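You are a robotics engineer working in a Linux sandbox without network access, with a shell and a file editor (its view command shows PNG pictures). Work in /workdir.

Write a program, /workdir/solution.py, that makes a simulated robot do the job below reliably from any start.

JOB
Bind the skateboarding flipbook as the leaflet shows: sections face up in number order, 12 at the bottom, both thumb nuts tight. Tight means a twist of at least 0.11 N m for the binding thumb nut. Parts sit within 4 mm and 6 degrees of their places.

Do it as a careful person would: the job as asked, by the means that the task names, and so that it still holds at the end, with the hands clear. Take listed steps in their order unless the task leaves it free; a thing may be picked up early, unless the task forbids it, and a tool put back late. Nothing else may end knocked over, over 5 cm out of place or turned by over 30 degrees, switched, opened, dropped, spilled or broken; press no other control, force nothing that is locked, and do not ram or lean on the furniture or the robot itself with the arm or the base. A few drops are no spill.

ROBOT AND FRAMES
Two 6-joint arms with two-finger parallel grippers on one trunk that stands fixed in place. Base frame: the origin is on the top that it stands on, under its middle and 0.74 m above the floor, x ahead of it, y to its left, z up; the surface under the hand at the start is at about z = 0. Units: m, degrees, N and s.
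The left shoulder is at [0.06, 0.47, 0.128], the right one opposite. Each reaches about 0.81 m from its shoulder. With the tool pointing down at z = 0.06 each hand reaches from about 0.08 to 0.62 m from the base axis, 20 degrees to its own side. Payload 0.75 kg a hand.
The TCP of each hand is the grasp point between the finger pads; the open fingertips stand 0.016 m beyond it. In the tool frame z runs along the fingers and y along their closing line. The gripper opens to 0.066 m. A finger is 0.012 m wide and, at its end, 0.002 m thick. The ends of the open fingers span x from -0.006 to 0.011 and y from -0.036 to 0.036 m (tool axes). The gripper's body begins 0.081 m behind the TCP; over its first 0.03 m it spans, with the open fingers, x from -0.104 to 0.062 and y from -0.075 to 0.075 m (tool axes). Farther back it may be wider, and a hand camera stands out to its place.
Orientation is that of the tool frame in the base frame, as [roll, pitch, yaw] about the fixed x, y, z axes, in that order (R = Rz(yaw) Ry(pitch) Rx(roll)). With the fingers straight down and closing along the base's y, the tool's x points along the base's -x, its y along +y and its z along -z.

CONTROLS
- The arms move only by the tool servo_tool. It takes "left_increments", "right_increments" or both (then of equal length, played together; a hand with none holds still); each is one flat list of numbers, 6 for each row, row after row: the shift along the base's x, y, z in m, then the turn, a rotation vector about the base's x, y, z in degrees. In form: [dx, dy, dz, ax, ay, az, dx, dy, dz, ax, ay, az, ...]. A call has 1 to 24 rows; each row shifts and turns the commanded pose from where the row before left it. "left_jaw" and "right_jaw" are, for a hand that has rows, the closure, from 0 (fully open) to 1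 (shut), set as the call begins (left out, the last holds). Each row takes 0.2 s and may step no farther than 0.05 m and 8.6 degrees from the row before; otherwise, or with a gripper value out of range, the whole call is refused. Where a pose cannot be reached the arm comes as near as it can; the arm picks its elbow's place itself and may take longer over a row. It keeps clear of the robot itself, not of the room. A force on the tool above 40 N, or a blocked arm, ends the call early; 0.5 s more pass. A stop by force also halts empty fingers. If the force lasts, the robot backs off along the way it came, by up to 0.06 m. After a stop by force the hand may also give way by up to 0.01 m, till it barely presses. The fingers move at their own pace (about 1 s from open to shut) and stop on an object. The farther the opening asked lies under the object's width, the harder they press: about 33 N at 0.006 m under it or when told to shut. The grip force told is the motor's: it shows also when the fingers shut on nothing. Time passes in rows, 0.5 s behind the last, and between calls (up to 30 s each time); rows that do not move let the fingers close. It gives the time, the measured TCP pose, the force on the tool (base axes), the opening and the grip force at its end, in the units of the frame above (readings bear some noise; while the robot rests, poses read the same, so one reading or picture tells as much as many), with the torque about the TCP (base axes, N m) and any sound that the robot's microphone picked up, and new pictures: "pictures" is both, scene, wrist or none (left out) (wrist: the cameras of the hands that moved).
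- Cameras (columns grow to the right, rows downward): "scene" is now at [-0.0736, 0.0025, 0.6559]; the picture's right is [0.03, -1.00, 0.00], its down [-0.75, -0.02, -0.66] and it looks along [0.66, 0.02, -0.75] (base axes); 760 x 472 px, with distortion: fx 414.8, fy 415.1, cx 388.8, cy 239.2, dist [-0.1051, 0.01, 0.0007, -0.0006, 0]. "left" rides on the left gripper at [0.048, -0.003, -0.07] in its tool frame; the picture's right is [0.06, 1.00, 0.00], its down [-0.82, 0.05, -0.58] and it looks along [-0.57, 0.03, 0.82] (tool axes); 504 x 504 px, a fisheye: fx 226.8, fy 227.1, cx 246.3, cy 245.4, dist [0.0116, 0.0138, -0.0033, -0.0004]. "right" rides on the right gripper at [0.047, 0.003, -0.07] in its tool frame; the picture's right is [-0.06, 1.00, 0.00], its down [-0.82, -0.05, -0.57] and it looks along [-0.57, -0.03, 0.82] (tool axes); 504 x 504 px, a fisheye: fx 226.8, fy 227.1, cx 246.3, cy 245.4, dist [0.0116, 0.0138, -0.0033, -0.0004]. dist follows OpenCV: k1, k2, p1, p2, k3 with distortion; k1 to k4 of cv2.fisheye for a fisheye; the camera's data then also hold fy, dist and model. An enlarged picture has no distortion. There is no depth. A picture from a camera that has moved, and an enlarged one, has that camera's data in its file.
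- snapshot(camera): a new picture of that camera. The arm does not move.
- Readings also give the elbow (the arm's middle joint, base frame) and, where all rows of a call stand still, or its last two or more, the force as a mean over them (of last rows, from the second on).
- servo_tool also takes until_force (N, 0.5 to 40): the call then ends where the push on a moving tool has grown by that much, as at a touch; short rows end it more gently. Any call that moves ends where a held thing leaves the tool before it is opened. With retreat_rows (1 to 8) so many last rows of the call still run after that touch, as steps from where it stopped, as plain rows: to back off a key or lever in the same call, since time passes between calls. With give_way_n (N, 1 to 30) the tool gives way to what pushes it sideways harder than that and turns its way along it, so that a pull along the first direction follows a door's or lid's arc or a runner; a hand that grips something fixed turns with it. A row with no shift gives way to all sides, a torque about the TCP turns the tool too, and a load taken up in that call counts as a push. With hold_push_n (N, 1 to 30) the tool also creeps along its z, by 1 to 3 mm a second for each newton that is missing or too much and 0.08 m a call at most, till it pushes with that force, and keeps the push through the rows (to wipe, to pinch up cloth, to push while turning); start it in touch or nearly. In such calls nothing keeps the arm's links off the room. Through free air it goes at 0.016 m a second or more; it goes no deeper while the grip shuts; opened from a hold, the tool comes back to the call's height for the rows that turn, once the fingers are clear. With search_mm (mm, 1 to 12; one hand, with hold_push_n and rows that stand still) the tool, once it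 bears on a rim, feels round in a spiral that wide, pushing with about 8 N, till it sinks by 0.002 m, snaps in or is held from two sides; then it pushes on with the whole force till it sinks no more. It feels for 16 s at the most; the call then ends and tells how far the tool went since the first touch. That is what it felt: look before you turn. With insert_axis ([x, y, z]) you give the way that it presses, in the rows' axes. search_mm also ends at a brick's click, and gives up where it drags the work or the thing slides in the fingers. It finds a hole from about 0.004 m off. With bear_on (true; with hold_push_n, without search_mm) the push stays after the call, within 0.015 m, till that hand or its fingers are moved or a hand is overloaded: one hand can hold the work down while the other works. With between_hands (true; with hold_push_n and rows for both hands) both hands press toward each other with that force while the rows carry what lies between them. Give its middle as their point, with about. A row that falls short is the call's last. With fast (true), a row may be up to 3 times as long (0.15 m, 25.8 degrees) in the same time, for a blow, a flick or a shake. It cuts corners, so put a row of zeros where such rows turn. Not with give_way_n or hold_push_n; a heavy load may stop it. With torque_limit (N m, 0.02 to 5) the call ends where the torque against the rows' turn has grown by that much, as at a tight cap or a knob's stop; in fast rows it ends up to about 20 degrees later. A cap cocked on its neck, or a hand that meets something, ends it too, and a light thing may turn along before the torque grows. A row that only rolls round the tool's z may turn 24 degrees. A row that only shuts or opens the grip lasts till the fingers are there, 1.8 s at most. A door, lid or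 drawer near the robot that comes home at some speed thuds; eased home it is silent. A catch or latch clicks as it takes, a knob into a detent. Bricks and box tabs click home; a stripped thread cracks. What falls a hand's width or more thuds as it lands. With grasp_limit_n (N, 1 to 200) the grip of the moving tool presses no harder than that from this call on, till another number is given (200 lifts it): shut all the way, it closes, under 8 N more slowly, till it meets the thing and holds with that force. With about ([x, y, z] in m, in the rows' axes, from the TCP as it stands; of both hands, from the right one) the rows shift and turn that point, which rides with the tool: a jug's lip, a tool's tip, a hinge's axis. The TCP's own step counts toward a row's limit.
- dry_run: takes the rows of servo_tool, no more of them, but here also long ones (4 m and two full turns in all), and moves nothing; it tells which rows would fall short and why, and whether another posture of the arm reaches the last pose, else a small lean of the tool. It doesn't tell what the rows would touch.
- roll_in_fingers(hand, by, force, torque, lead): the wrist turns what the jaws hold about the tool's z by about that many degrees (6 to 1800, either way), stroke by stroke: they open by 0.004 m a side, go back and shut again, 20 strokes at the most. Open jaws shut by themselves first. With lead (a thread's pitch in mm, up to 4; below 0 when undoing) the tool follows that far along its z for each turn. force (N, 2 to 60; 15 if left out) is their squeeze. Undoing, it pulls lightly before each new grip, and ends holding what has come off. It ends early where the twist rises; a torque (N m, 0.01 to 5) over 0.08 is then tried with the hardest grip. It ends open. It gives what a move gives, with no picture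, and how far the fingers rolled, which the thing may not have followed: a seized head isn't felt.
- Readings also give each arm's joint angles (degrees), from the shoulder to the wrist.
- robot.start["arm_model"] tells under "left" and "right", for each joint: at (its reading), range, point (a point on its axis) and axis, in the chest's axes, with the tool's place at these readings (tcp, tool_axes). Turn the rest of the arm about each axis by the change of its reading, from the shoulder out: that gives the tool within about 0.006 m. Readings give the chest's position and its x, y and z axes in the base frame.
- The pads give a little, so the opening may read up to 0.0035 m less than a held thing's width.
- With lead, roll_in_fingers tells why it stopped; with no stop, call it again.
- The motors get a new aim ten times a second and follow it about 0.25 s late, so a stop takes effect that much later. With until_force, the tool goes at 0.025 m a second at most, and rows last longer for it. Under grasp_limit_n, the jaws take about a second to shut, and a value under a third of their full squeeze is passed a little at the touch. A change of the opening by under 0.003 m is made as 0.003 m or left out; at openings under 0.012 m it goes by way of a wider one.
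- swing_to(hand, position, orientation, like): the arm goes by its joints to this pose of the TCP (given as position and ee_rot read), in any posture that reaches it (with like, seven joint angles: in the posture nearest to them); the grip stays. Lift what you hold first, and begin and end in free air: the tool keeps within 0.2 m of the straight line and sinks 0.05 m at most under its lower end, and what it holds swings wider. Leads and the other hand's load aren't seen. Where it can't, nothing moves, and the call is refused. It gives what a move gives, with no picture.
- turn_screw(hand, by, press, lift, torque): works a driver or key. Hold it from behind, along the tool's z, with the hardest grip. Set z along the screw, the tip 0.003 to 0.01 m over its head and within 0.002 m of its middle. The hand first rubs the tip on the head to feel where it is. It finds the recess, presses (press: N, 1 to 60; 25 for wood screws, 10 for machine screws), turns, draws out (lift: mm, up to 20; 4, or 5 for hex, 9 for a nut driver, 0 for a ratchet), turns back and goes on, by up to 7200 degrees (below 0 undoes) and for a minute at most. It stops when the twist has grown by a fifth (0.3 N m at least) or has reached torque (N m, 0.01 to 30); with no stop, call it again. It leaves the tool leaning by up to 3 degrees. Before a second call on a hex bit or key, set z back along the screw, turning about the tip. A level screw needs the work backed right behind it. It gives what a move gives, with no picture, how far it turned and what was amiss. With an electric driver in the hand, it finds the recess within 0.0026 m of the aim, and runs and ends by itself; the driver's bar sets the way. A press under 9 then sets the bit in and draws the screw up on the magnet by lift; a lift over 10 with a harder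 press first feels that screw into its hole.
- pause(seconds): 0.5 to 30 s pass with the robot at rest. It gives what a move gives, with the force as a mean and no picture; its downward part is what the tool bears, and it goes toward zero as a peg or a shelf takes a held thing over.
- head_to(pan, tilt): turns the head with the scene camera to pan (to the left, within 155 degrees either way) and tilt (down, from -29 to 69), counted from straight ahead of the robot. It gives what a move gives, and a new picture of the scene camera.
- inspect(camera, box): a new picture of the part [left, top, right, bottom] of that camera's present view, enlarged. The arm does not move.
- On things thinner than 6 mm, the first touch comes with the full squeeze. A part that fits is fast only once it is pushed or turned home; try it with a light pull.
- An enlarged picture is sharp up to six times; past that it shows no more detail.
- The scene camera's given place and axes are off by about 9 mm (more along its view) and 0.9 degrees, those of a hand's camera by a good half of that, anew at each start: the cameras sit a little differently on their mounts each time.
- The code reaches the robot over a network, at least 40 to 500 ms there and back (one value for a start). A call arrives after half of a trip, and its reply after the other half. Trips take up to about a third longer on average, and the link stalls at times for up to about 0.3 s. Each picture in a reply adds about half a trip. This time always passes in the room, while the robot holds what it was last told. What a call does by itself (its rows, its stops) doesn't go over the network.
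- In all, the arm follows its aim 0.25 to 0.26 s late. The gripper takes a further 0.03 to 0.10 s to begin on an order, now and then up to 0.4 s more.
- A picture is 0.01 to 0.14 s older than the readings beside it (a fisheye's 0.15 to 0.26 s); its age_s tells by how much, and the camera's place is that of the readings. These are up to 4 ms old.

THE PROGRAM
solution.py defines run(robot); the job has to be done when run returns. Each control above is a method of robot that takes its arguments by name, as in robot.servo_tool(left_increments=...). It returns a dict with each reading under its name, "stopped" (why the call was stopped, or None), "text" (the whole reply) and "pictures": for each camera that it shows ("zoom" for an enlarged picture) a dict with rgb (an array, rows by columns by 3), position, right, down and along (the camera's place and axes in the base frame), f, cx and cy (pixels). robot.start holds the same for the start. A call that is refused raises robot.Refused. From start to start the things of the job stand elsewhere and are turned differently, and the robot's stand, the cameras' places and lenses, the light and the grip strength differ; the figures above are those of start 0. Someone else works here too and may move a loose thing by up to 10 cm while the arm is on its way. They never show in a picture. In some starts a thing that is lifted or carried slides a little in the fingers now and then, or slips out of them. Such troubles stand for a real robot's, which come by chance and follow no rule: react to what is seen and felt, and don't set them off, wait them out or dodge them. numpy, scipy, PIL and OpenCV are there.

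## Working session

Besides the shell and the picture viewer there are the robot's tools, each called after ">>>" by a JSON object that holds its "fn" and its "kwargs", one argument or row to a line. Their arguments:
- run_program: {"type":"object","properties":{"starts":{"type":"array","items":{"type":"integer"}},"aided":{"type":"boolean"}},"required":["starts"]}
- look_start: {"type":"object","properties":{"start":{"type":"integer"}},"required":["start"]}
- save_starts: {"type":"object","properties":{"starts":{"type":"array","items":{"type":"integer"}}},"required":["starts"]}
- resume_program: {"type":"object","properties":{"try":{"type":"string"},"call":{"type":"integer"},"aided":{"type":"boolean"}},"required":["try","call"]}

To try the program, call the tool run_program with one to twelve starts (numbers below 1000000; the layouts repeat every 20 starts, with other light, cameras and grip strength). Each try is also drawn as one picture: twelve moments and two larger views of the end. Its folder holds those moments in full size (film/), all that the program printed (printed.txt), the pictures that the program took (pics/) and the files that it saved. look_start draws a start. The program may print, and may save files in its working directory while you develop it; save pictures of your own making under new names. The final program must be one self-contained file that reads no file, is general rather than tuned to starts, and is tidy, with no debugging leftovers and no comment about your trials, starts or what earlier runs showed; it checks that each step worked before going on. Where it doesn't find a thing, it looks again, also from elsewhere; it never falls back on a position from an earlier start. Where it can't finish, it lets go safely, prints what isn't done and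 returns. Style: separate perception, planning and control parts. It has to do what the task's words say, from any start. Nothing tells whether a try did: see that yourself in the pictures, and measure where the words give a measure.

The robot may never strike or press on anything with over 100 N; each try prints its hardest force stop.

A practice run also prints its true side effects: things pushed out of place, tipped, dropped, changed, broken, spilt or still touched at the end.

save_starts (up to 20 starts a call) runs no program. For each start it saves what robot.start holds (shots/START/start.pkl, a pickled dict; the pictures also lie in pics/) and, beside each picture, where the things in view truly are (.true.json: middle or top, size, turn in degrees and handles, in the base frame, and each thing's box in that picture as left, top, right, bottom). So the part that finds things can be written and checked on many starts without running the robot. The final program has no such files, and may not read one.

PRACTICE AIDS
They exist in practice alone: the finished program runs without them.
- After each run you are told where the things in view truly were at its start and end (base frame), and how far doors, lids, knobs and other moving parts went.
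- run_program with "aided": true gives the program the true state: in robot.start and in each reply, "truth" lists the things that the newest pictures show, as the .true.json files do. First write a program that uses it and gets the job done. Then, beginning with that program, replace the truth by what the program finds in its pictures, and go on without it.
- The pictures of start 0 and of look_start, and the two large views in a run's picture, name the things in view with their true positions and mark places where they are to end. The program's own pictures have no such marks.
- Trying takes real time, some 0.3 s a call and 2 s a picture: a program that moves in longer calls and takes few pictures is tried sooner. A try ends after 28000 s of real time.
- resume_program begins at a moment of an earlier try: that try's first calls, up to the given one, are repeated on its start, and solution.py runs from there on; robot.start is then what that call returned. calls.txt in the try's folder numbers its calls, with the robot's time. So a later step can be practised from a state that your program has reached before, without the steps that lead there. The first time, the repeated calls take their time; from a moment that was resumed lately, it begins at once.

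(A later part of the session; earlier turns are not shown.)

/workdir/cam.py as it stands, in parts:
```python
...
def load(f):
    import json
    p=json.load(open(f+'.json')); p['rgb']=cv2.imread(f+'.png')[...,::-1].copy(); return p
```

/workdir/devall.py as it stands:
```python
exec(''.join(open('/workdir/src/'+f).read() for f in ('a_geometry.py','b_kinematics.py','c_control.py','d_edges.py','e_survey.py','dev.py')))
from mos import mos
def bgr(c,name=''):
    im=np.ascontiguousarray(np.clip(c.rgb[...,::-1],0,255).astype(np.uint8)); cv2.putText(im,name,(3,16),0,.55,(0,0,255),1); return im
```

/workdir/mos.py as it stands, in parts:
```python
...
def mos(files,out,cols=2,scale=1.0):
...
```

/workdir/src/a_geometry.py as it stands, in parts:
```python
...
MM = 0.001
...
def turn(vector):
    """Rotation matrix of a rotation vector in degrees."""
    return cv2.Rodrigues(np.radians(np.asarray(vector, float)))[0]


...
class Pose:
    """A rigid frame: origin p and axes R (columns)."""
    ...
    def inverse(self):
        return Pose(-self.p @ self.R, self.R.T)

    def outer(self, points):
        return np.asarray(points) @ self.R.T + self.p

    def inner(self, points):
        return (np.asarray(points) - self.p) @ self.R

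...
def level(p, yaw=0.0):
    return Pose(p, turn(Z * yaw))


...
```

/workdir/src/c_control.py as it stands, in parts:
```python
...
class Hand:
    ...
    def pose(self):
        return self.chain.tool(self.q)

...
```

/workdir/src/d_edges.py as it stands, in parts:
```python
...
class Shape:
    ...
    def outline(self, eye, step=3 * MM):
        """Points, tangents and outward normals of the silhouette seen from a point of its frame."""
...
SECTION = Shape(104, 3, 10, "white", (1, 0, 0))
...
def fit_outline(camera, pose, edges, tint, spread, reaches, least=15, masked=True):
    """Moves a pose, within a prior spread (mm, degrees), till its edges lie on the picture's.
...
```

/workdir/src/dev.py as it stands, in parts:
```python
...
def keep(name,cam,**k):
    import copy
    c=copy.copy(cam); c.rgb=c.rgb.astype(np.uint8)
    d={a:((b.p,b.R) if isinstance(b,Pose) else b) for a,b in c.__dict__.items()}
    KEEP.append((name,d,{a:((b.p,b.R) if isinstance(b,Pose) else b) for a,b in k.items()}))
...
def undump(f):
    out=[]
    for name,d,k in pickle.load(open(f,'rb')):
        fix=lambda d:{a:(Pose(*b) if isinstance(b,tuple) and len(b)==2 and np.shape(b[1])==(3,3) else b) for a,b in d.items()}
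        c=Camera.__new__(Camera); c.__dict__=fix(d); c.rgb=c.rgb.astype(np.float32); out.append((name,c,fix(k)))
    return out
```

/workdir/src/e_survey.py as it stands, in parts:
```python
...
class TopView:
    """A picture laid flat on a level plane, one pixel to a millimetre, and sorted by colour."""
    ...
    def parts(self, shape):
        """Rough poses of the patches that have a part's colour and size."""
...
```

```bash
cd /workdir; cat src/c_control.py src/d_edges.py
```

```text
# ---------------------------------------------------------------- control

FRICTION = np.array([0.15, 1.0, 0.5, 0.2, 0.35, 0.2])  # degrees by which a joint trails its aim
RUN_UP = np.array([1.0, 3.5, 2.0, 1.5, -2.5, 1.5])  # joint travel of an approach from above
RUN_UP_PROFILE = (0.6, 1, 0.5, 0.15, 0, 0)
ONWARD = np.sign(RUN_UP)
STOP_SHORT = np.array([0.35, 0.9, 0.8, 0.4, -1.2, 0.6])
CARE = np.array([0.15 * MM, 0.15 * MM, 0.6 * MM, 0.6, 0.4, 0.3])  # misses that count alike
TIPS = Pose(np.array([3.5, 0, 14.3]) * MM)
FULL_OPENING = 66 * MM


def near(miss, within):
    return (np.linalg.norm(miss[:2]) < within and abs(miss[2]) < 2.5 * within
            and np.abs(miss[3:5]).max() < 1.5 and abs(miss[5]) < 0.8)


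class Hand:
    """One arm with its gripper and camera. Poses are true ones, by the calibrated chain."""

    def __init__(self, robot, side):
        self.robot, self.side = robot, side
        self.nominal, self.chain = Chain(side), Chain(side)
        self.take(robot.start)
        self.aim = self.q.copy()
        self.sags = [(self.q, np.zeros(6))]
        self.told_mount = self.mount = None

    def take(self, reply):
        self.reply = reply
        angles = reply[self.side + "_ee_rot"]
        self.reading = Pose(reply[self.side + "_position"], Rotation.from_euler("xyz", angles, degrees=True).as_matrix())
        self.q = self.nominal.joints(self.reading)
        self.opening = reply[self.side + "_grip_width"]
        return reply

    @property
    def pose(self):
        return self.chain.tool(self.q)

    def play(self, aims, opening=None, **options):
        """Runs through joint aims, one row each. Returns why it was stopped, if it was."""
        rows, last = [], self.nominal.tool(self.aim)
        for aim in aims:
            pose = self.nominal.tool(aim)
            step = last.to(pose)
            parts = int(max(np.linalg.norm(step[:3]) / 0.048, np.linalg.norm(step[3:]) / 8.4)) + 1
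            rows += [step / parts] * parts
            last = pose
        if opening is not None:
            options[self.side + "_jaw"] = float(np.clip(1 - opening / FULL_OPENING, 0, 1))
        for first in range(0, len(rows), 24):
            options[self.side + "_increments"] = np.ravel(rows[first:first + 24]).tolist()
            if self.take(self.robot.servo_tool(**options))["stopped"]:
                self.aim = self.q + self.sag(self.q)
                return self.reply["stopped"]
        self.aim = np.array(aims[-1])
        return None

    def hold(self, rows=1, opening=None, **options):
        return self.play([self.aim] * rows, opening, **options)

    def sag(self, q):
        """How far the aim has to lead a joint against gravity, from the nearest known posture."""
        return min(reversed(self.sags), key=lambda known: np.abs(known[0] - q)[:3].sum())[1]

    def line(self, start, end, step):
        """Joint aims along the straight tool path between two joint aims."""
        first = self.chain.tool(start)
        way = first.to(self.chain.tool(end))
        count = int(max(np.linalg.norm(way[:3]) / step, np.linalg.norm(way[3:]) / (180 * step))) + 1
        return [self.chain.joints(first.moved(*np.split(way * k / count, 2))) for k in range(1, count)] + [end]

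    def travel(self, *poses, step=0.04, rest=1, **options):
        """Moves through free air along straight lines, good to a few millimetres."""
        aims, q = [self.aim], self.q
        for pose in poses:
            goal = self.chain.joints(pose)
            aims += self.line(aims[-1], goal + self.sag(goal) + FRICTION * np.clip((goal - q) / 0.5, -1, 1), step)
            q = goal
        return self.play(aims[1:] + aims[-1:] * rest, **options)

    def approach(self, pose):
        """Backs off upward and comes back to just short of the pose, each joint from its usual side."""
        goal = self.chain.joints(pose) - STOP_SHORT
        aim = goal + self.sag(goal) + FRICTION * ONWARD
        stopped = self.play([aim - RUN_UP * share for share in RUN_UP_PROFILE])
        self.sags.append((self.q, self.aim - self.q - FRICTION * ONWARD))
        return stopped

    def miss(self, pose):
        """What is left to go to a tool pose: shift of the finger tips, and turn."""
        return (self.pose @ TIPS).to(pose @ TIPS)

    def onward_step(self, pose):
        """The joint step toward a pose that reverses no joint, and what it leaves to go."""
        jacobian = self.chain.jacobian(self.q)
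        jacobian[:3] += np.radians(np.cross(jacobian[3:].T, self.pose.R @ TIPS.p)).T
        miss = self.miss(pose)
        size = nnls(jacobian * ONWARD / CARE[:, None], miss / CARE)[0]
        return size * ONWARD, miss - jacobian @ (size * ONWARD)

    def creep(self, pose, share=1.0, **options):
        """Goes on toward a near pose without crossing any joint's friction band."""
        step = self.onward_step(pose)[0] * share
        count = int(np.linalg.norm(self.miss(pose)[:3]) / (3 * MM)) + 1
        return self.play([self.aim + step * min(k / count, 1) for k in range(1, count + 2)], **options)

    def settle(self, pose, within=0.5 * MM):
        """Brings the finger tips to rest on a pose, from above and ready to go on down."""
        for _ in range(4):
            if self.approach(pose):
                return False
            for step in range(7):
                miss, left = self.miss(pose), self.onward_step(pose)[1]
                log("  settle", step, miss[:3] / MM, miss[3:], "left", left[:3] / MM, left[3:])
                if near(miss, within):
                    return True
                if not near(left, within * 0.8):
                    break
                if self.creep(pose, 0.85):
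                    return False
        return near(self.miss(pose), 2 * within)

    def camera(self, picture):
        camera = Camera(picture)
        camera.q = self.nominal.joints(camera.given @ self.told_mount.inverse())
        camera.tool = self.chain.tool(camera.q)
        camera.pose = camera.tool @ self.mount
        camera.opening = self.opening
        return camera

    def look(self):
        if self.told_mount is None:
            self.hold(2, pictures="wrist")
            picture = self.reply["pictures"][self.side]
            self.told_mount = self.mount = self.reading.inverse() @ Camera(picture).given
            return self.camera(picture)
        return self.camera(self.robot.snapshot(camera=self.side)["pictures"][self.side])

    def look_closely(self, box):
        reply = self.robot.inspect(camera=self.side, box=[float(v) for v in box])
        return self.camera(reply["pictures"]["zoom"])


# ---------------------------------------------------------------- perception: outlines

FINGER_TIP = np.array([[8.6, 0.1, 14.6], [-1.5, -0.2, 13.9]]) * MM  # its corners, y from the pad's plane
FINGER_BACK, FINGER_FRONT = np.array([0.34, 1, -1.93]), np.array([-0.368, 0.104, -1])
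HOLE_PITCH, HOLE_RADIUS, PART_WIDTH = 37 * MM, 3 * MM, 56 * MM
HOLES = np.array([-X, X]) * HOLE_PITCH / 2


class Shape:
    """A flat part. Its frame lies on its top face between the holes, y toward the spine."""

    def __init__(self, length, thickness, spine, colour, tint):
        self.length, self.thickness, self.spine = length * MM, thickness * MM, spine * MM
        self.colour = colour
        self.tint = np.array(tint, float)  # the colour channel mix in which it outshines the mat
        self.middle = Y * (self.spine - self.length / 2)

    def outline(self, eye, step=3 * MM):
        """Points, tangents and outward normals of the silhouette seen from a point of its frame."""
        edges = []
        for normal in (X, -X, Y, -Y):
            half, extent = (PART_WIDTH / 2, self.length / 2)[::1 if normal[0] else -1]
            centre, tangent = self.middle + normal * half, np.cross(Z, normal)
            if (eye - centre) @ normal > 0:
                centre = centre - Z * self.thickness
            for along in np.linspace(2 * MM - extent, extent - 2 * MM, int(2 * extent / step) + 2):
                edges.append([centre + tangent * along, tangent, normal])
        return np.array(edges)


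SECTION = Shape(104, 3, 10, "white", (1, 0, 0))
COVER = Shape(104, 2, 10, "brown", (1.3, -1.3, 0))
BAR = Shape(18, 4, 9, "black", (0, -1, 0))


def finger_corners(opening, sign):
    flip = np.array([1, sign, 1])
    near, far = (FINGER_TIP + Y * opening / 2) * flip
    return near, far, FINGER_BACK * flip, FINGER_FRONT * flip


def finger_outline(opening):
    edges = []
    for sign in (-1, 1):
        near, far, back, front = finger_corners(opening, sign)
        for start, way, length, normal in ((near, back, 22, Z), (near, far - near, 9, -sign * Y), (far, front, 22, -sign * Y)):
            first = 4 if way is back else 1
            edges += [[start + unit(way) * s * MM, unit(way), normal] for s in np.linspace(first, length, 14)]
    return np.array(edges)


def hidden_by_gripper(camera, points, margin=0.015):
    """Which points a hand's camera sees behind its fingers or the gripper's body."""
    if not hasattr(camera, "tool"):
        return np.zeros(np.shape(points)[:-1], bool)
    eye = camera.tool.inner(camera.pose.p)
    rays = unit(camera.tool.inner(points) - eye)
    hidden = rays[..., 2] < 0.3
    for sign in (-1, 1):
        near, far, back, front = finger_corners(camera.opening, sign)
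        inside = near + (unit(back) + unit(front)) * 10 * MM - eye
        planes = unit(np.cross([near - eye, near - eye, far - eye], [back, far - near, front]))
        planes *= np.sign(planes @ inside)[:, None]
        hidden |= (rays @ planes.T > -margin).all(-1)
    return hidden


def find_steps(camera, pixels, normals, tint, reach):
    """Where, along each outward normal, the tinted picture falls most steeply, and by how much."""
    along = np.arange(-reach - 1, reach + 1.01, 0.25)
    profiles = camera.colours(pixels[:, None] + normals[:, None] * along[None, :, None])
    falls, logs = profiles[:, :-8] - profiles[:, 8:], np.log(profiles + 20)
    ratios = logs[:, :-8] - logs[:, 8:]
    if tint is None:
        falls, ratios = np.linalg.norm(falls, axis=-1) / 1.5, np.linalg.norm(ratios, axis=-1)
    else:
        falls, ratios = falls @ tint, ratios @ tint
    along = along[4:-4]
    falls = falls * (np.abs(along - along[ratios.argmax(1)][:, None]) < 2)
    height = falls.max(1)
    weight = np.clip(falls - 0.5 * height[:, None], 0, None)
    return (weight * along).sum(1) / (weight.sum(1) + 1e-9), height


def fit_outline(camera, pose, edges, tint, spread, reaches, least=15, masked=True):
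    """Moves a pose, within a prior spread (mm, degrees), till its edges lie on the picture's.

    Returns the pose and the share of the visible edge points that agree with it."""
    start, spread, x = pose, np.array(spread, float), np.zeros(6)
    agreed = 0.0
    for reach in reaches:
        points = pose.outer(edges[:, 0])
        pixels = camera.project(points)
        tangents = unit(camera.project(pose.outer(edges[:, 0] + edges[:, 1] * 0.2 * MM)) - pixels)
        normals = tangents[:, ::-1] * [1, -1]
        outward = camera.project(pose.outer(edges[:, 0] + edges[:, 2] * 0.2 * MM)) - pixels
        normals *= np.sign((normals * outward).sum(1))[:, None]
        seen = camera.sees(pixels, reach + 2)
        if masked:
            seen &= ~hidden_by_gripper(camera, points)
        offsets, heights = find_steps(camera, pixels, normals, tint, reach)
        use = seen & (heights > least)
        if use.sum() < 10:
            return pose, 0.0
        found = (pixels + normals * offsets[:, None])[use]
        scale = max(0.4, reach / 6)

        def moved(x):
            return start.moved(x[:3] * spread[:3] * MM, x[3:] * spread[3:])

        def misses(x):
            return ((camera.project(moved(x).outer(edges[use, 0])) - found) * normals[use]).sum(1)

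        def cost(x):
            miss = misses(x) / scale
            return np.r_[np.sign(miss) * np.sqrt(np.log1p(miss ** 2)), x]

        x = least_squares(cost, x, diff_step=None, max_nfev=25, xtol=1e-4, ftol=1e-4).x
        pose = moved(x)
        agreed = (np.abs(misses(x)) < 1.0).sum() / seen.sum()
    return pose, agreed


def locate_camera(camera, sections):
    """The true pose of a hand's camera from the sections on the mat, or None."""
    pivot, edges = Pose(camera.pose.p), []
    for pose in sections:
        way = camera.pose.p - pose.outer(SECTION.middle)
        if way[2] > 0.5 * np.linalg.norm(way):
            own = SECTION.outline(pose.inner(camera.pose.p), 6 * MM)
            edges.append(np.stack([pivot.inner(pose.outer(own[:, 0])), own[:, 1] @ pose.R.T, own[:, 2] @ pose.R.T], 1))
    if len(edges) < 3:
        return None
    fitted, agreed = fit_outline(camera, pivot, np.vstack(edges), SECTION.tint, [15] * 3 + [4] * 3, (24, 16, 10, 6, 3, 3), 35)
    log("  camera", len(edges), round(agreed, 2))
    return pivot @ fitted.inverse() @ camera.pose if agreed > 0.55 else None


def locate_fingers(camera):
    """The camera's mount in the tool frame from the silhouettes of the fingers, and how well they fit."""
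    edges = finger_outline(camera.opening)
    shade = np.log(cv2.GaussianBlur(camera.rgb[..., 1], (0, 0), 1.5) + 10)
    shifts = np.stack(np.meshgrid(*[np.arange(-16, 16.1, 1.0) * MM] * 3), -1).reshape(-1, 1, 3)

    def shades(step):
        pixels = camera.project(camera.tool.outer(edges[::3, 0] + edges[::3, 2] * step + shifts))
        return map_coordinates(shade, np.moveaxis(pixels, -1, 0)[::-1], order=0, mode="nearest")

    contrast = np.minimum(shades(1.2 * MM) - shades(-1.2 * MM), 0.8).mean(1)
    guess = camera.tool @ Pose(shifts[contrast.argmax(), 0])
    fitted, agreed = fit_outline(camera, guess, edges, np.array([0, -1.0, 0]), [3] * 3 + [0.6] * 3, (8, 4, 3), 12, False)
    return fitted.inverse() @ camera.pose, agreed


def fit_arm(hand, sightings, mount):
    """Joint offsets, stand and camera mount that explain the camera's true poses."""
    spread = np.array([3] * 6 + [15] * 3 + [0.7] * 2 + [0.3] * 3 + [0.5] * 3)

    def model(x):
        x = x * spread
        return Chain(hand.side, x[:11]), TIPS.moved(x[11:14] * MM, x[14:]) @ TIPS.inverse() @ mount

    def misses(x):
        chain, mounted = model(x)
        errors = [(chain.tool(q) @ mounted).to(pose) for q, pose in sightings]
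        return np.r_[np.ravel(np.array(errors) / ([0.6 * MM] * 3 + [0.15] * 3)), x]

    result = least_squares(misses, np.zeros(len(spread)), loss="soft_l1", f_scale=2.0)
    log("  arm", result.x * spread, "rms", np.sqrt(np.mean(result.fun[:-len(spread)] ** 2)))
    return model(result.x)
```

```bash
cd /workdir; cat src/e_survey.py src/dev.py src/xcommon.py src/x1.py
```

```text
# ---------------------------------------------------------------- perception: finding things

MAT_TOP, PAD_TOP = 9 * MM, 17 * MM  # the parts are laid out on low pads on the mat
MAT_COLOUR = np.array([95.0, 130, 115])
DIGIT_STROKES = {  # pen strokes of the printed digits in mm: right, down
    "0": [[0, 3, -2, 4.5, -2.7, 8.2, -2, 12, 0, 13.4, 2, 12, 2.7, 8.2, 2, 4.5, 0, 3]],
    "1": [[-2.3, 6.9, 1.4, 3, 1.4, 13.4]],
    "2": [[-2.5, 4, 0, 2.9, 2, 4, 2.1, 6.5, -3, 13.1, 3, 13.1]],
    "3": [[-2.6, 4.1, 0, 2.9, 2.1, 4.2, 1.8, 6.9, -0.6, 7.8, 2.2, 8.5, 2.7, 11.2, 0.2, 13.2, -2.6, 12]],
    "4": [[-1.2, 3, -2, 9.5, 1.8, 9.5], [1.9, 6.5, 1.9, 13.4]],
    "5": [[2.4, 3.4, -2.2, 3, -2.2, 7.2, 0.9, 7, 2.8, 9.4, 2, 12.2, 0, 13.2, -2.6, 11.9]],
    "6": [[0.9, 3, -1.4, 6.5, -2.2, 10.6, -1.5, 12.8, 0.2, 13.4, 2.2, 11.5, 1.8, 9, 0, 8.2, -2, 9]],
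    "7": [[-3.5, 3, 1.4, 4, 0.9, 13.5], [-1.8, 7.2, 3.4, 7.2]],
    "8": [[0, 3, -2.4, 4.5, -1.8, 6.8, 2, 9.5, 2.2, 12.2, 0, 13.5, -2.4, 12, -2, 9.5, 1.8, 6.8, 2.2, 4.5, 0, 3]],
    "9": [[1.8, 7.4, -0.5, 8.2, -2.2, 6.4, -1.8, 3.8, 0.5, 3, 1.9, 3.9, 1.9, 13.5]],
}
NUMBERS = range(1, 13)


def disc(diameter):
    return cv2.getStructuringElement(cv2.MORPH_ELLIPSE, (int(diameter) | 1,) * 2)


def blobs(mask, speck, gap):
    """Outlines of a mask's patches, with gaps and specks under these sizes in pixels removed."""
    mask = cv2.morphologyEx(mask.astype(np.uint8), cv2.MORPH_CLOSE, disc(gap))
    outlines = cv2.findContours(mask, cv2.RETR_EXTERNAL, cv2.CHAIN_APPROX_NONE)[0]
    cv2.drawContours(mask, outlines, -1, 1, cv2.FILLED)
    mask = cv2.morphologyEx(mask, cv2.MORPH_OPEN, disc(speck))
    return cv2.findContours(mask, cv2.RETR_EXTERNAL, cv2.CHAIN_APPROX_NONE)[0]


class TopView:
    """A picture laid flat on a level plane, one pixel to a millimetre, and sorted by colour."""

    def __init__(self, camera, centre, half):
        self.camera, self.corner = camera, np.array(centre, float) - [*half, 0]
        xs, ys = (np.arange(0, 2 * h, MM) for h in half)
        rgb, seen = camera.flatten(level(self.corner), xs, ys)
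        seen &= ~hidden_by_gripper(camera, self.corner + np.stack(np.broadcast_arrays(xs[:, None], ys, 0.0), -1))
        red, green, blue = np.moveaxis(cv2.GaussianBlur(rgb, (0, 0), 0.8) + 4, -1, 0)
        mat = seen & (green > 1.14 * red) & (green > 40)
        self.on_mat = np.zeros(mat.shape, np.uint8)
        wide = cv2.morphologyEx(mat.astype(np.uint8), cv2.MORPH_OPEN, disc(9)) > 0
        if wide.sum() > 500:
            cv2.fillConvexPoly(self.on_mat, cv2.convexHull(np.argwhere(wide)[:, ::-1].astype(np.int32)), 1)
            gain = MAT_COLOUR / np.median(np.stack([red, green, blue], -1)[wide], 0)
            red, green, blue = red * gain[0], green * gain[1], blue * gain[2]
        other = seen & ~mat & (self.on_mat > 0)
        warmth, yellowness = (red - blue) / (red + blue), (green - blue) / (green + blue)
        self.masks = {
            "white": other & (warmth < 0.1) & (green > 135),
            "brown": other & (warmth > 0.13) & (yellowness < 0.3) & (red > 1.08 * green),
            "black": other & (np.abs(warmth) < 0.11) & (green < 95),
            "brass": other & (yellowness > 0.24) & (red < 1.33 * green),
        }

    def place(self, pixel):
        return self.corner + np.array([pixel[1], pixel[0], 0]) * MM

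    def rectangles(self, colour, speck=9):
        """Middle, yaw of the long side from the base's y, length and width of each patch."""
        found = []
        for outline in blobs(self.masks[colour], speck, 3):
            middle, (across, down), angle = cv2.minAreaRect(outline)
            yaw = -angle if across > down else 90 - angle
            found.append((self.place(middle), (yaw + 90) % 180 - 90, max(across, down) * MM, min(across, down) * MM))
        return found

    def parts(self, shape):
        """Rough poses of the patches that have a part's colour and size."""
        size = np.sort([shape.length, PART_WIDTH])[::-1]
        found = []
        for middle, yaw, *sides in self.rectangles(shape.colour):
            if (np.abs(sides - size) < 0.14 * size + 5 * MM).all():
                yaw = yaw if shape.length > PART_WIDTH else yaw % 180 - 90
                found.append(level(middle, yaw) @ Pose(-shape.middle))
        return found

    def nuts(self):
        found = []
        for outline in blobs(self.masks["brass"], 11, 5):
            middle, radius = cv2.minEnclosingCircle(outline)
            if 6 < radius < 17:
                found.append(self.place(middle))
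        return found

    def jig(self):
        """The jig's middle and yaw, or None."""
        for middle, yaw, length, width in self.rectangles("brown", 25):
            if 108 * MM < length < 140 * MM and 68 * MM < width < 100 * MM:
                return level(middle, yaw)
        return None


def spine_ahead(camera, pose, shape):
    """The pose of an outline, turned round if its holes show at the other end."""
    other = pose @ level(2 * shape.middle, 180)

    def holes(pose):
        ring = np.array([X, Y, -X, -Y])
        inner, outer = (camera.colours(camera.project(pose.outer(HOLES[:, None] + ring * radius))) @ shape.tint
                        for radius in (1 * MM, 6 * MM))
        return np.median(outer - inner)

    return other if shape is not BAR and holes(other) > holes(pose) else pose


def number_template(number):
    picture = np.zeros((128, 160), np.float32)
    digits = str(number)
    for place, digit in enumerate(digits):
        for stroke in DIGIT_STROKES[digit]:
            points = np.reshape(stroke, (-1, 2)) + [10 + 6.4 * (place - (len(digits) - 1) / 2), 0]
            cv2.polylines(picture, [np.int32(points * 8)], False, 1.0, 11)
    return cv2.GaussianBlur(cv2.resize(picture, None, fx=0.25, fy=0.25, interpolation=cv2.INTER_AREA), (0, 0), 0.7)[2:]


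def read_number(camera, pose):
    """How well the print on a section matches each of the numbers."""
    rgb, _ = camera.flatten(pose, np.arange(28, 10, -0.5) * MM, np.arange(-73, -97, -0.5) * MM)
    shade = rgb[..., 0] / (np.percentile(rgb[:, :40, 0], 75) + 1)
    ink = np.float32(np.clip(0.95 - shade, 0, None))
    ink[:3], ink[:, 40:] = 0, 0
    return np.array([cv2.matchTemplate(ink, number_template(n), cv2.TM_CCOEFF_NORMED).max() for n in NUMBERS])


import pickle
np.set_printoptions(precision=2,suppress=True,linewidth=170)
KEEP=[]
def log(*a): print(*a)
def keep(name,cam,**k):
    import copy
    c=copy.copy(cam); c.rgb=c.rgb.astype(np.uint8)
    d={a:((b.p,b.R) if isinstance(b,Pose) else b) for a,b in c.__dict__.items()}
    KEEP.append((name,d,{a:((b.p,b.R) if isinstance(b,Pose) else b) for a,b in k.items()}))
def dump(): pickle.dump(KEEP,open('keep.pkl','wb'))
def undump(f):
    out=[]
    for name,d,k in pickle.load(open(f,'rb')):
        fix=lambda d:{a:(Pose(*b) if isinstance(b,tuple) and len(b)==2 and np.shape(b[1])==(3,3) else b) for a,b in d.items()}
        c=Camera.__new__(Camera); c.__dict__=fix(d); c.rgb=c.rgb.astype(np.float32); out.append((name,c,fix(k)))
    return out
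def attitude(hand, lean, yaw=0.0):
    s = hand.nominal.sign
    return turn(Z * yaw) @ turn(X * s * lean) @ np.array([[0, s, 0], [s, 0, 0], [0, 0, -1.0]])
def truth_cards(robot):
    return {t['name']:level([t['centre'][0],t['centre'][1]+0.042,0.02]) for t in robot.start['truth'] if 'card section' in t['name']}
def calibrate(h,cards,centre):
    s=-h.nominal.sign; S=[]; M=[]
    for dx,dy,z,lean,yaw in ((0,.25,.14,20,0),(.09,.19,.11,25,0),(-.09,.2,.1,0,0),(-.09,.25,.13,10,-60),(-.07,.1,.13,20,0),(-.07,.1,.13,0,0),(0,.3,.09,20,0)):
        h.travel(Pose([centre[0]+dx,centre[1]+s*dy,z],attitude(h,lean,yaw*s)),rest=2)
        c=h.look(); m,a=locate_fingers(c); p=locate_camera(c,cards)
        if a>.8: M.append(h.told_mount.to(m))
        if p is not None: S.append((c.q,p))
    m=np.median(M,0); h.chain,h.mount=fit_arm(h,S,h.told_mount.moved(m[:3],m[3:]))
def grip_pose(h,part,lean,depth,along=0):
    R=part.R@attitude(h,lean); tips=FINGER_TIP*[1,0,1]@R.T
    # lowest corner is depth under the part's top; pad middle on the hole line
    p=part.outer([0,along,0])-tips.mean(0); p[2]=part.p[2]-depth-tips[:,2].min()
    return Pose(p,R)
BOX=[126,125,366,365]
def run(robot):
    H={s:Hand(robot,s) for s in ('left','right')}
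    for s,h in H.items(): h.travel(Pose([.28,-.36*h.nominal.sign,.22],attitude(h,10)))
    T=truth_cards(robot); h=H['right']
    calibrate(h,list(T.values()),[.385,-.05])
    posts=level([.310,-.008,.066])
    for name,force,depth in (('twelve',8,9),('eleven',200,9),('one',15,7)):
        part=T['card section '+name]
        g=grip_pose(h,part,20,depth*MM)
        h.travel(g.moved(Z*.09)); h.travel(g.moved(Z*.03),rest=2)
        c=h.look(); keep('hover',c)
        p,a=fit_outline(c,part,SECTION.outline(part.inner(c.pose.p)),SECTION.tint,[5,5,3,.1,.1,3],(12,6,3,3),30)
        print('card',part.to(p)*[1e3,1e3,1e3,1,1,1],a); part=level(p.p,p.yaw)
        g=grip_pose(h,part,20,depth*MM)
        h.settle(g.moved(Z*.018),1*MM)
        print(h.approach(g.moved(Z*.018),g),'down',h.pose.to(g)*[1e3,1e3,1e3,1,1,1],h.reply['right_contact_force'])
        keep('down',h.look_closely(BOX))
        h.hold(6,opening=0,grasp_limit_n=force); print('grip',h.opening,h.reply['right_gripper_force'],h.reply['text'][-300:])
        keep('grip',h.look_closely(BOX)); inhand=h.pose.inverse()@part
        h.travel(g.moved(Z*.10),rest=2); print(h.opening)
        c=h.look(); keep('lift',c); keep('liftz',h.look_closely(BOX))
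        def measure(c,inhand):
            w=c.tool@inhand
            p,a=fit_outline(c,w,SECTION.outline(w.inner(c.pose.p)),None,[3,3,3,3,3,3],(8,4,3,3),10)
            print('inhand',w.to(p)*[1e3,1e3,1e3,1,1,1],a); return c.tool.inverse()@p
        inhand=measure(c,inhand)
        over=posts@inhand.inverse()
        h.travel(over.moved([0,-.03,.05])); h.travel(over.moved([0,-.022,.012]),rest=2)
        c=h.look(); keep('beside',c); keep('besidez',h.look_closely(BOX)); inhand=measure(c,inhand)
        over=posts@inhand.inverse()
        h.settle(over.moved(Z*.007))
        keep('over',h.look_closely([171,140,321,290]),inhand=inhand)
        print(h.approach(over.moved(Z*.007),over.moved(-Z*.004)),h.pose.to(over)*[1e3,1e3,1e3,1,1,1],h.reply['right_contact_force'])
        keep('on',h.look_closely([171,140,321,290])); measure(h.look(),inhand)
        low=over.moved(-Z*.036); h.play(h.line(h.aim,h.aim+h.chain.joints(low)-h.chain.joints(over.moved(-Z*.004)),6*MM)); print(h.reply['stopped'],h.pose.to(low)*[1e3,1e3,1e3,1,1,1],h.reply['right_contact_force'])
        c=h.look(); keep('low',c); measure(c,inhand)
        h.hold(3,opening=.066); h.travel(over.moved(Z*.05),rest=2); keep('done',h.look_closely(BOX))
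    dump()
```

View /workdir/start0/pics/000_scene.png

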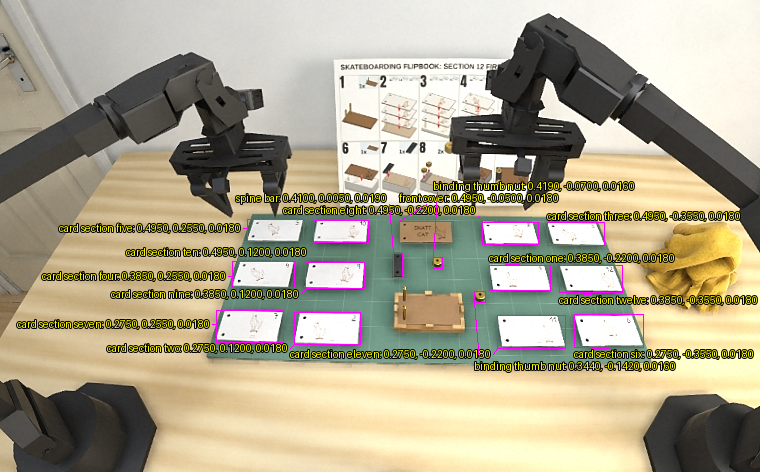

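```bash
cd /workdir; cat src/x2.py src/x3.py; cat mos.py; nproc; free -g; python3 -c "
import json
d=json.load(open('shots/0/pics/000_scene.true.json'))
print(json.dumps(d)[:3500])
"; ls shots/0 shots/0/pics
```

```text
def run(robot):
    H={s:Hand(robot,s) for s in ('left','right')}
    for s,h in H.items(): h.travel(Pose([.28,-.36*h.nominal.sign,.22],attitude(h,10)))
    D={}
    for s,h in H.items():
        P=Pose([.31,-.008,.10],attitude(h,20)); h.travel(P.moved(Z*.04)); h.settle(P,tries=2)
        goal=h.chain.joints(P); lead=h.sag(goal)+FRICTION*np.sign(RUN_UP)
        for name,amp,prof in (('P1',1,(.6,1,1,.5,.2,.05,0,0)),('P2',1,(.6,1,1,.75,.5,.25,0,0)),('P3',1,(.6,1,1,.5,0,0)),('P4',1.5,(.5,1,1,.5,.2,.05,0,0)),('P5',1,(.6,1,1,1,.6,.3,.12,.04,0,0)),('P6',1,(1,1,1,1,0,0,0))):
            for i in range(8):
                h.play([goal+lead-RUN_UP*amp*u for u in prof]); D.setdefault((s,name),[]).append(np.r_[P.to(h.pose)[:3]/MM,h.q-goal])
                if name in('P1','P3'):
                    q=h.q; p=h.pose; a=h.aim
                    for k in (1,2,3):
                        d=h.chain.joints(P.moved(-Z*.002*k))-goal
                        h.play([a+d]); D.setdefault((s,name+'c%d'%k),[]).append(np.r_[p.to(h.pose)[:3]/MM,h.q-q-d])
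        h.travel(P.moved(Z*.04)); h.travel(Pose([.28,-.36*h.nominal.sign,.22],attitude(h,10)))
    pickle.dump(D,open('d.pkl','wb'))
def log(*a): pass
def run(robot):
    H={s:Hand(robot,s) for s in ('left','right')}
    for s,h in H.items(): h.travel(Pose([.28,-.36*h.nominal.sign,.22],attitude(h,10)))
    r=robot.head_to(pan=0,tilt=55); c=Camera(r['pictures']['scene']); T=r['truth']
    keep('wide',c,truth=T)
    for t in T:
        u=c.project(np.array(t['centre'])); half=c.f[0]*.085/np.linalg.norm(c.pose.p-t['centre'])
        half=max(half,63)
        if 'card' in t['name'] or 'cover' in t['name']:
            keep('zoom',Camera(robot.inspect(camera='scene',box=[float(x) for x in (u[0]-half,u[1]-half*.62,u[0]+half,u[1]+half*.62)])['pictures']['zoom']),t=t)
    fc=[t for t in T if t['name']=='front cover'][0]['centre']; jig=np.array([fc[0]-.185,fc[1],0])
    D=[]
    for s,h in H.items():
        P=Pose(jig+[0,.042,.11],attitude(h,20)); h.travel(P.moved(Z*.03),rest=2)
        keep('jig'+s,h.look()); h.travel(P.moved([0,-.02*h.nominal.sign,0]),rest=2); keep('jigz'+s,h.look_closely([146,100,346,300]))
        for i in range(4):
            t0=h.reply['clock']; ok=h.settle(P); m0=h.miss(P); h.creep(P.moved(-Z*.006)); m=h.miss(P.moved(-Z*.006))
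            D.append(np.r_[ok,h.reply['clock']-t0,m0[:3]/MM,m[:3]/MM,m[3:]])
        h.travel(P.moved(Z*.04)); h.travel(Pose([.28,-.36*h.nominal.sign,.22],attitude(h,10)))
    pickle.dump(D,open('d.pkl','wb')); dump()
import sys,cv2,numpy as np
def mos(files,out,cols=2,scale=1.0):
    ims=[cv2.imread(f) if isinstance(f,str) else f for f in files]
    ims=[cv2.resize(i,None,fx=scale,fy=scale,interpolation=cv2.INTER_AREA if scale<1 else cv2.INTER_CUBIC) if scale!=1 else i for i in ims]
    h=max(i.shape[0] for i in ims); w=max(i.shape[1] for i in ims)
    rows=(len(ims)+cols-1)//cols
    o=np.zeros((rows*h,cols*w,3),np.uint8)
    for k,i in enumerate(ims):
        o[k//cols*h:k//cols*h+i.shape[0],k%cols*w:k%cols*w+i.shape[1]]=i
        if isinstance(files[k],str): cv2.putText(o,files[k].split('/')[-1][:-4],(k%cols*w+3,k//cols*h+14),0,0.5,(0,0,255),1)
    cv2.imwrite(out,o)
if __name__=='__main__':
    mos(sys.argv[4:],sys.argv[1],int(sys.argv[2]),float(sys.argv[3]))
2
               total        used        free      shared  buff/cache   available
Mem:               3           0           3           0           0           3
Swap:              0           0           0
{"time_s": 0.0, "things": [{"name": "card section one", "centre": [0.385, -0.22, 0.018], "size": [0.104, 0.056, 0.003], "yaw": -90.0, "tilt": 0, "foot_top_z": [0.017, 0.02], "box": [489, 265, 550, 290]}, {"name": "card section two", "centre": [0.275, 0.12, 0.018], "size": [0.104, 0.056, 0.003], "yaw": -90.0, "tilt": 0, "foot_top_z": [0.017, 0.02], "box": [294, 312, 360, 344]}, {"name": "card section three", "centre": [0.495, -0.355, 0.018], "size": [0.104, 0.056, 0.003], "yaw": -90.0, "tilt": 0, "foot_top_z": [0.017, 0.02], "box": [547, 222, 604, 245]}, {"name": "card section four", "centre": [0.385, 0.255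, 0.018], "size": [0.104, 0.056, 0.003], "yaw": -90.0, "tilt": 0, "foot_top_z": [0.017, 0.02], "box": [232, 261, 294, 287]}, {"name": "card section five", "centre": [0.495, 0.255, 0.018], "size": [0.104, 0.056, 0.003], "yaw": -90.0, "tilt": 0, "foot_top_z": [0.017, 0.02], "box": [247, 219, 303, 241]}, {"name": "card section six", "centre": [0.275, -0.355, 0.018], "size": [0.104, 0.056, 0.003], "yaw": -90.0, "tilt": 0, "foot_top_z": [0.017, 0.02], "box": [574, 314, 643, 347]}, {"name": "card section seven", "centre": [0.275, 0.255, 0.018], "size": [0.104, 0.056, 0.003], "yaw": -90.0, "tilt": 0, "foot_top_z": [0.017, 0.02], "box": [216, 310, 283, 342]}, {"name": "card section eight", "centre": [0.495, -0.22, 0.018], "size": [0.104, 0.056, 0.003], "yaw": -90.0, "tilt": 0, "foot_top_z": [0.017, 0.02], "box": [482, 222, 538, 244]}, {"name": "card section nine", "centre": [0.385, 0.12, 0.018], "size": [0.104, 0.056, 0.003], "yaw": -90.0, "tilt": 0, "foot_top_z": [0.017, 0.02], "box": [305, 262, 364, 288]}, {"name": "card section ten", "centre": [0.495, 0.12, 0.018], "size": [0.104, 0.056, 0.003], "yaw": -90.0, "tilt": 0, "foot_top_z": [0.017, 0.02], "box": [313, 220, 368, 242]}, {"name": "card section eleven", "centre": [0.275, -0.22, 0.018], "size": [0.104, 0.056, 0.003], "yaw": -90.0, "tilt": 0, "foot_top_z": [0.017, 0.02], "box": [497, 315, 565, 348]}, {"name": "card section twelve", "centre": [0.385, -0.355, 0.018], "size": [0.104, 0.056, 0.003], "yaw": -90.0, "tilt": 0, "foot_top_z": [0.017, 0.02], "box": [559, 265, 622, 292]}, {"name": "front cover", "centre": [0.495, -0.05, 0.018], "size": [0.104, 0.056, 0.002], "yaw": -90.0, "tilt": 0, "foot_top_z": [0.017, 0.019], "box": [399, 221, 453, 243]}, {"name": "spine bar", "centre": [0.41, 0.005, 0.019], "size": [0.018, 0.056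, 0.004], "yaw": -90.0, "tilt": 0, "foot_top_z": [0.017, 0.021], "box": [393, 253, 402, 277]}, {"name": "binding thumb nut", "centre": [0.419, -0.07, 0.016], "size": [0.018, 0.018, 0.013], "yaw": -164.0, "tilt": 0, "foot_top_z": [0.009, 0.022], "box": [433, 257, 442, 268]}, {"name": "binding thumb nut", "centre": [0.344, -0.142, 0.016], "size": [0.018, 0.018, 0.013], "yaw": -50.0, "tilt": 0, "foot_top_z": [0.009, 0.022], "box": [474, 291, 485, 302]}]}
shots/0:
pics
start.pkl

shots/0/pics:
000_left.json
000_left.png
000_left.true.json
000_right.json
000_right.png
000_right.true.json
000_scene.json
000_scene.png
000_scene.true.json
```

```bash
cd /workdir; cat > v1.py <<'E'
exec(open('devall.py').read())
K=undump('runs/009_start0/keep.pkl')
print([(n,c.rgb.shape) for n,c,k in K[:12]])
sel=[bgr(c,n) for n,c,k in K if n in('besidez','over','on','done')]
mos(sel[:8],'pics/a.png',4,0.6)
E
python3 v1.py; python3 -c "
import cv2; print(cv2.imread('/workdir/pics/a.png').shape)"
```

```text
[('hover', (504, 504, 3)), ('down', (504, 504, 3)), ('grip', (504, 504, 3)), ('lift', (504, 504, 3)), ('liftz', (504, 504, 3)), ('beside', (504, 504, 3)), ('besidez', (504, 504, 3)), ('over', (504, 504, 3)), ('on', (504, 504, 3)), ('low', (504, 504, 3)), ('done', (504, 504, 3)), ('hover', (504, 504, 3))]
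(604, 1208, 3)
```

View /workdir/pics/a.png

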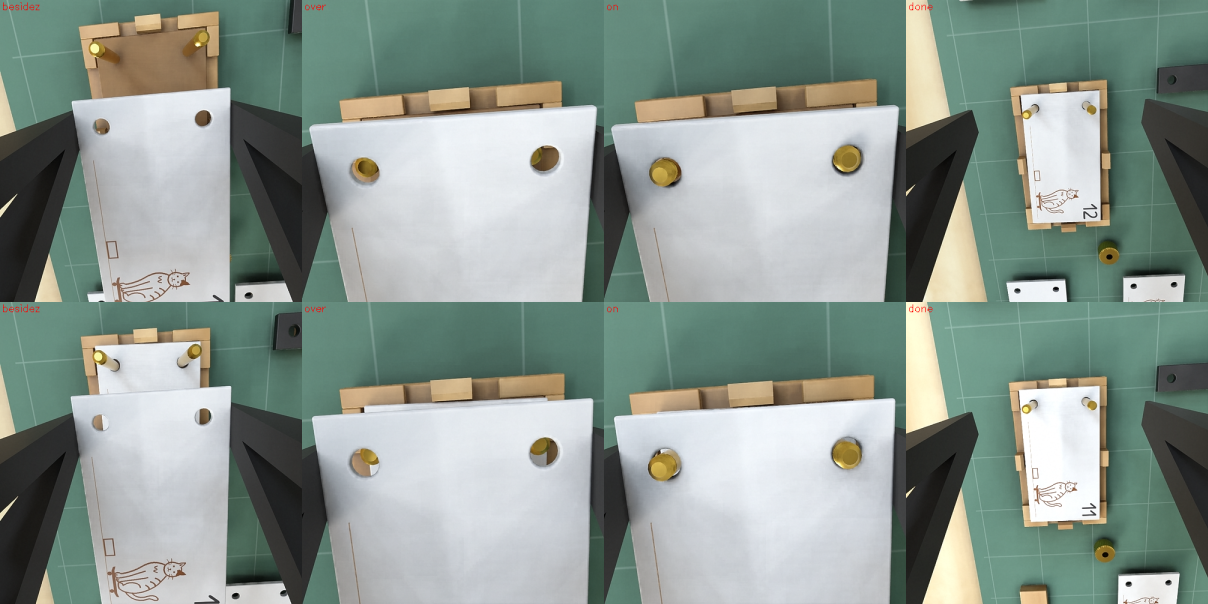

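```bash
cd /workdir; cat > v1.py <<'E'
exec(open('devall.py').read())
sel=[]
for s in (21,22,27,34,35,36,37,38):
    K=undump(f'runs/011_start{s}/keep.pkl')
    sel+=[bgr(c,n+str(s)) for n,c,k in K if n.startswith('jigz')]
mos(sel[:12],'pics/a.png',4,0.66)
E
python3 v1.py
```

```text
(no output)
```

View /workdir/pics/a.png

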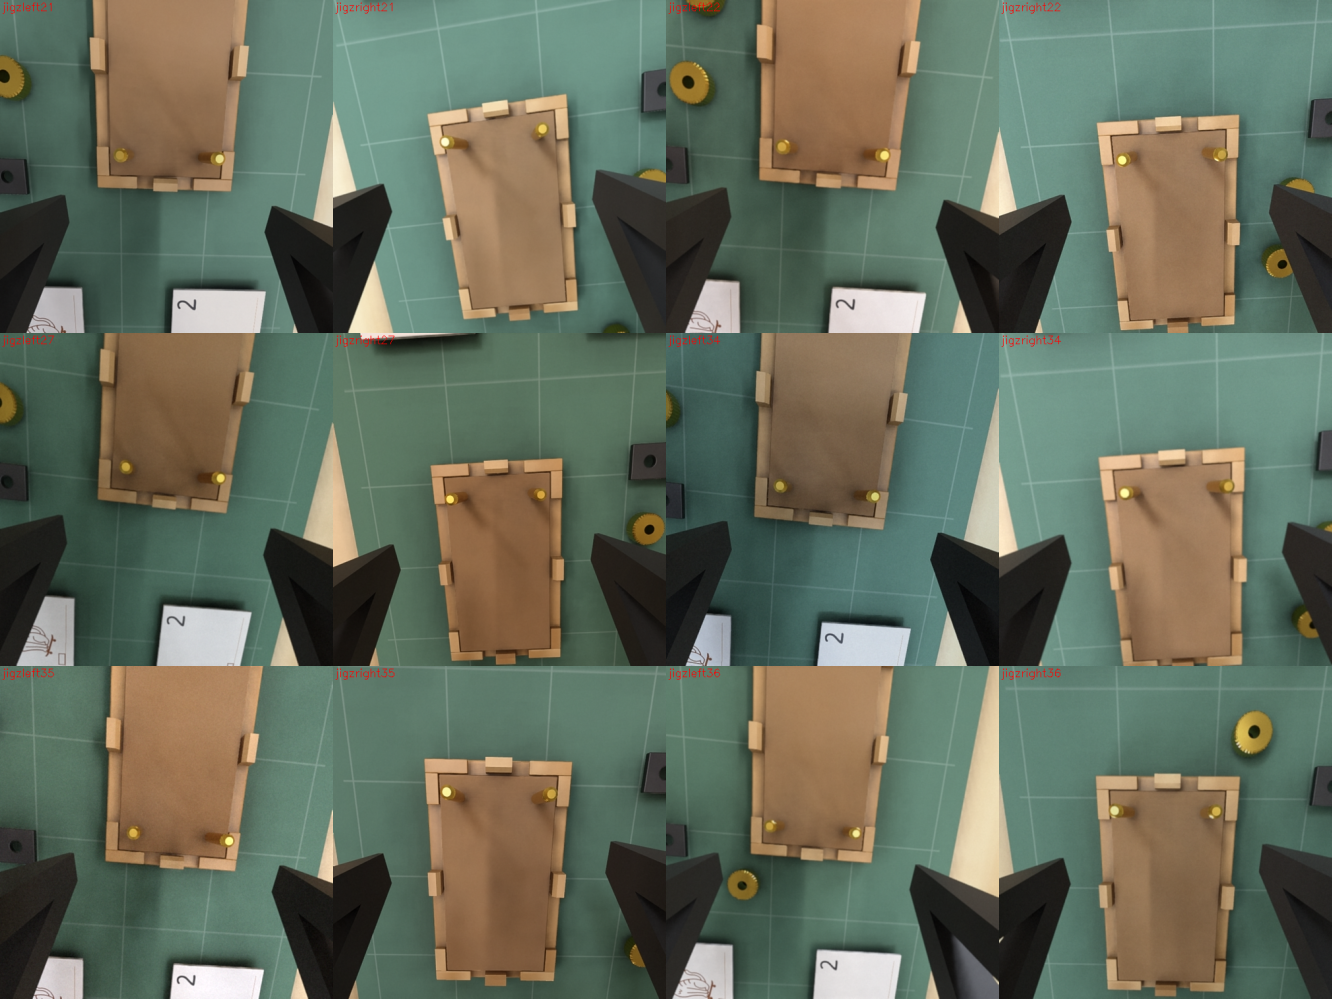

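```bash
cd /workdir; cat > v2.py <<'E'
exec(open('devall.py').read())
def log(*a): pass
def level_camera(poses):
    pts=np.array([p.outer(SECTION.middle) for p in poses]); mid=pts.mean(0)
    A=np.c_[np.ones(len(pts)),pts[:,:2]-mid[:2]]
    x=least_squares(lambda x:(A@x-pts[:,2]+mid[2])/MM,np.zeros(3),loss='soft_l1').x
    plane=Pose(mid+Z*x[0],turn(np.degrees([x[2],-x[1],0])))
    return Pose([*mid[:2],.02])@plane.inverse(), (A@x-pts[:,2]+mid[2])/MM
for s in (21,22,27,34,35,36,37,38):
    K=undump(f'runs/011_start{s}/keep.pkl')
    Zs=[(c,k['t']) for n,c,k in K if n=='zoom' and 'card' in k['t']['name']]
    wide=K[0][1]; tv=TopView(wide,[.38,0,.02],(.3,.56)); R=tv.parts(SECTION)
    poses=[]
    for c,t in Zs:
        p=min(R,key=lambda p:np.linalg.norm(p.outer(SECTION.middle)-t['centre']))
        p,a=fit_outline(c,p,SECTION.outline(p.inner(c.pose.p)),SECTION.tint,[15,15,15,.1,.1,3],(20,12,6,3,3),25); poses.append(p)
    for it in range(2):
        fix,res=level_camera(poses)
        for (c,t) in Zs: c.pose=fix@c.pose
        poses=[level((fix@p).p,p.yaw) for p in poses]
        poses=[fit_outline(c,p,SECTION.outline(p.inner(c.pose.p)),SECTION.tint,[15,15,15 if it==0 else .01,.05,.05,3],(3,3),25)[0] for (c,t),p in zip(Zs,poses)] if it==0 else poses
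    poses=[level([*p.p[:2],.02],p.yaw) for p in poses]
    poses=[fit_outline(c,p,SECTION.outline(p.inner(c.pose.p)),SECTION.tint,[15,15,.01,.01,.01,3],(8,3,3),25)[0] for (c,t),p in zip(Zs,poses)]
    P=np.array([p.outer(SECTION.middle) for p in poses])[:,:2]; T=np.array([t['centre'] for c,t in Zs])[:,:2]
    a=(P-P.mean(0))@[1,1j]; b=(T-T.mean(0))@[1,1j]; r=(a*b.conj()).sum()/(abs(b)**2).sum()
    e=a/(r/abs(r))-b
    print(s,'zres',res.std().round(2),'shift',(P.mean(0)-T.mean(0))/MM,'rot',np.degrees(np.angle(r)).round(2),'scale',abs(r).round(4),'err',np.abs(e).max().round(4)/MM,np.sqrt((abs(e)**2).mean()).round(4)/MM,'yaw',np.mean([p.yaw for p in poses]).round(2),np.std([p.yaw for p in poses]).round(2))
E
python3 v2.py
```

```text
21 zres 0.73 shift [ 5.13 -1.24] rot 0.01 scale 1.0081 err 2.8 2.0999999999999996 yaw 0.01 0.04
22 zres 0.32 shift [  8.54 -17.59] rot -0.04 scale 1.0077 err 2.7 2.0 yaw -0.03 0.04
27 zres 0.28 shift [0.61 3.6 ] rot -0.74 scale 1.0075 err 2.7 2.0 yaw -0.75 0.03
34 zres 0.72 shift [13.3   1.06] rot 0.68 scale 1.0089 err 3.0 2.3 yaw 0.68 0.02
35 zres 1.07 shift [ 1.6 -0.3] rot -0.17 scale 1.0058 err 2.2 1.5 yaw -0.17 0.03
36 zres 0.64 shift [13.49 -6.97] rot 0.21 scale 1.0074 err 2.5 1.9 yaw 0.21 0.03
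37 zres 0.8 shift [ 8.85 -2.02] rot 0.7 scale 1.0074 err 2.5999999999999996 2.0 yaw 0.68 0.03
38 zres 1.45 shift [  2.75 -13.76] rot 0.6 scale 1.0103 err 4.4 2.8 yaw 0.6 0.04
```

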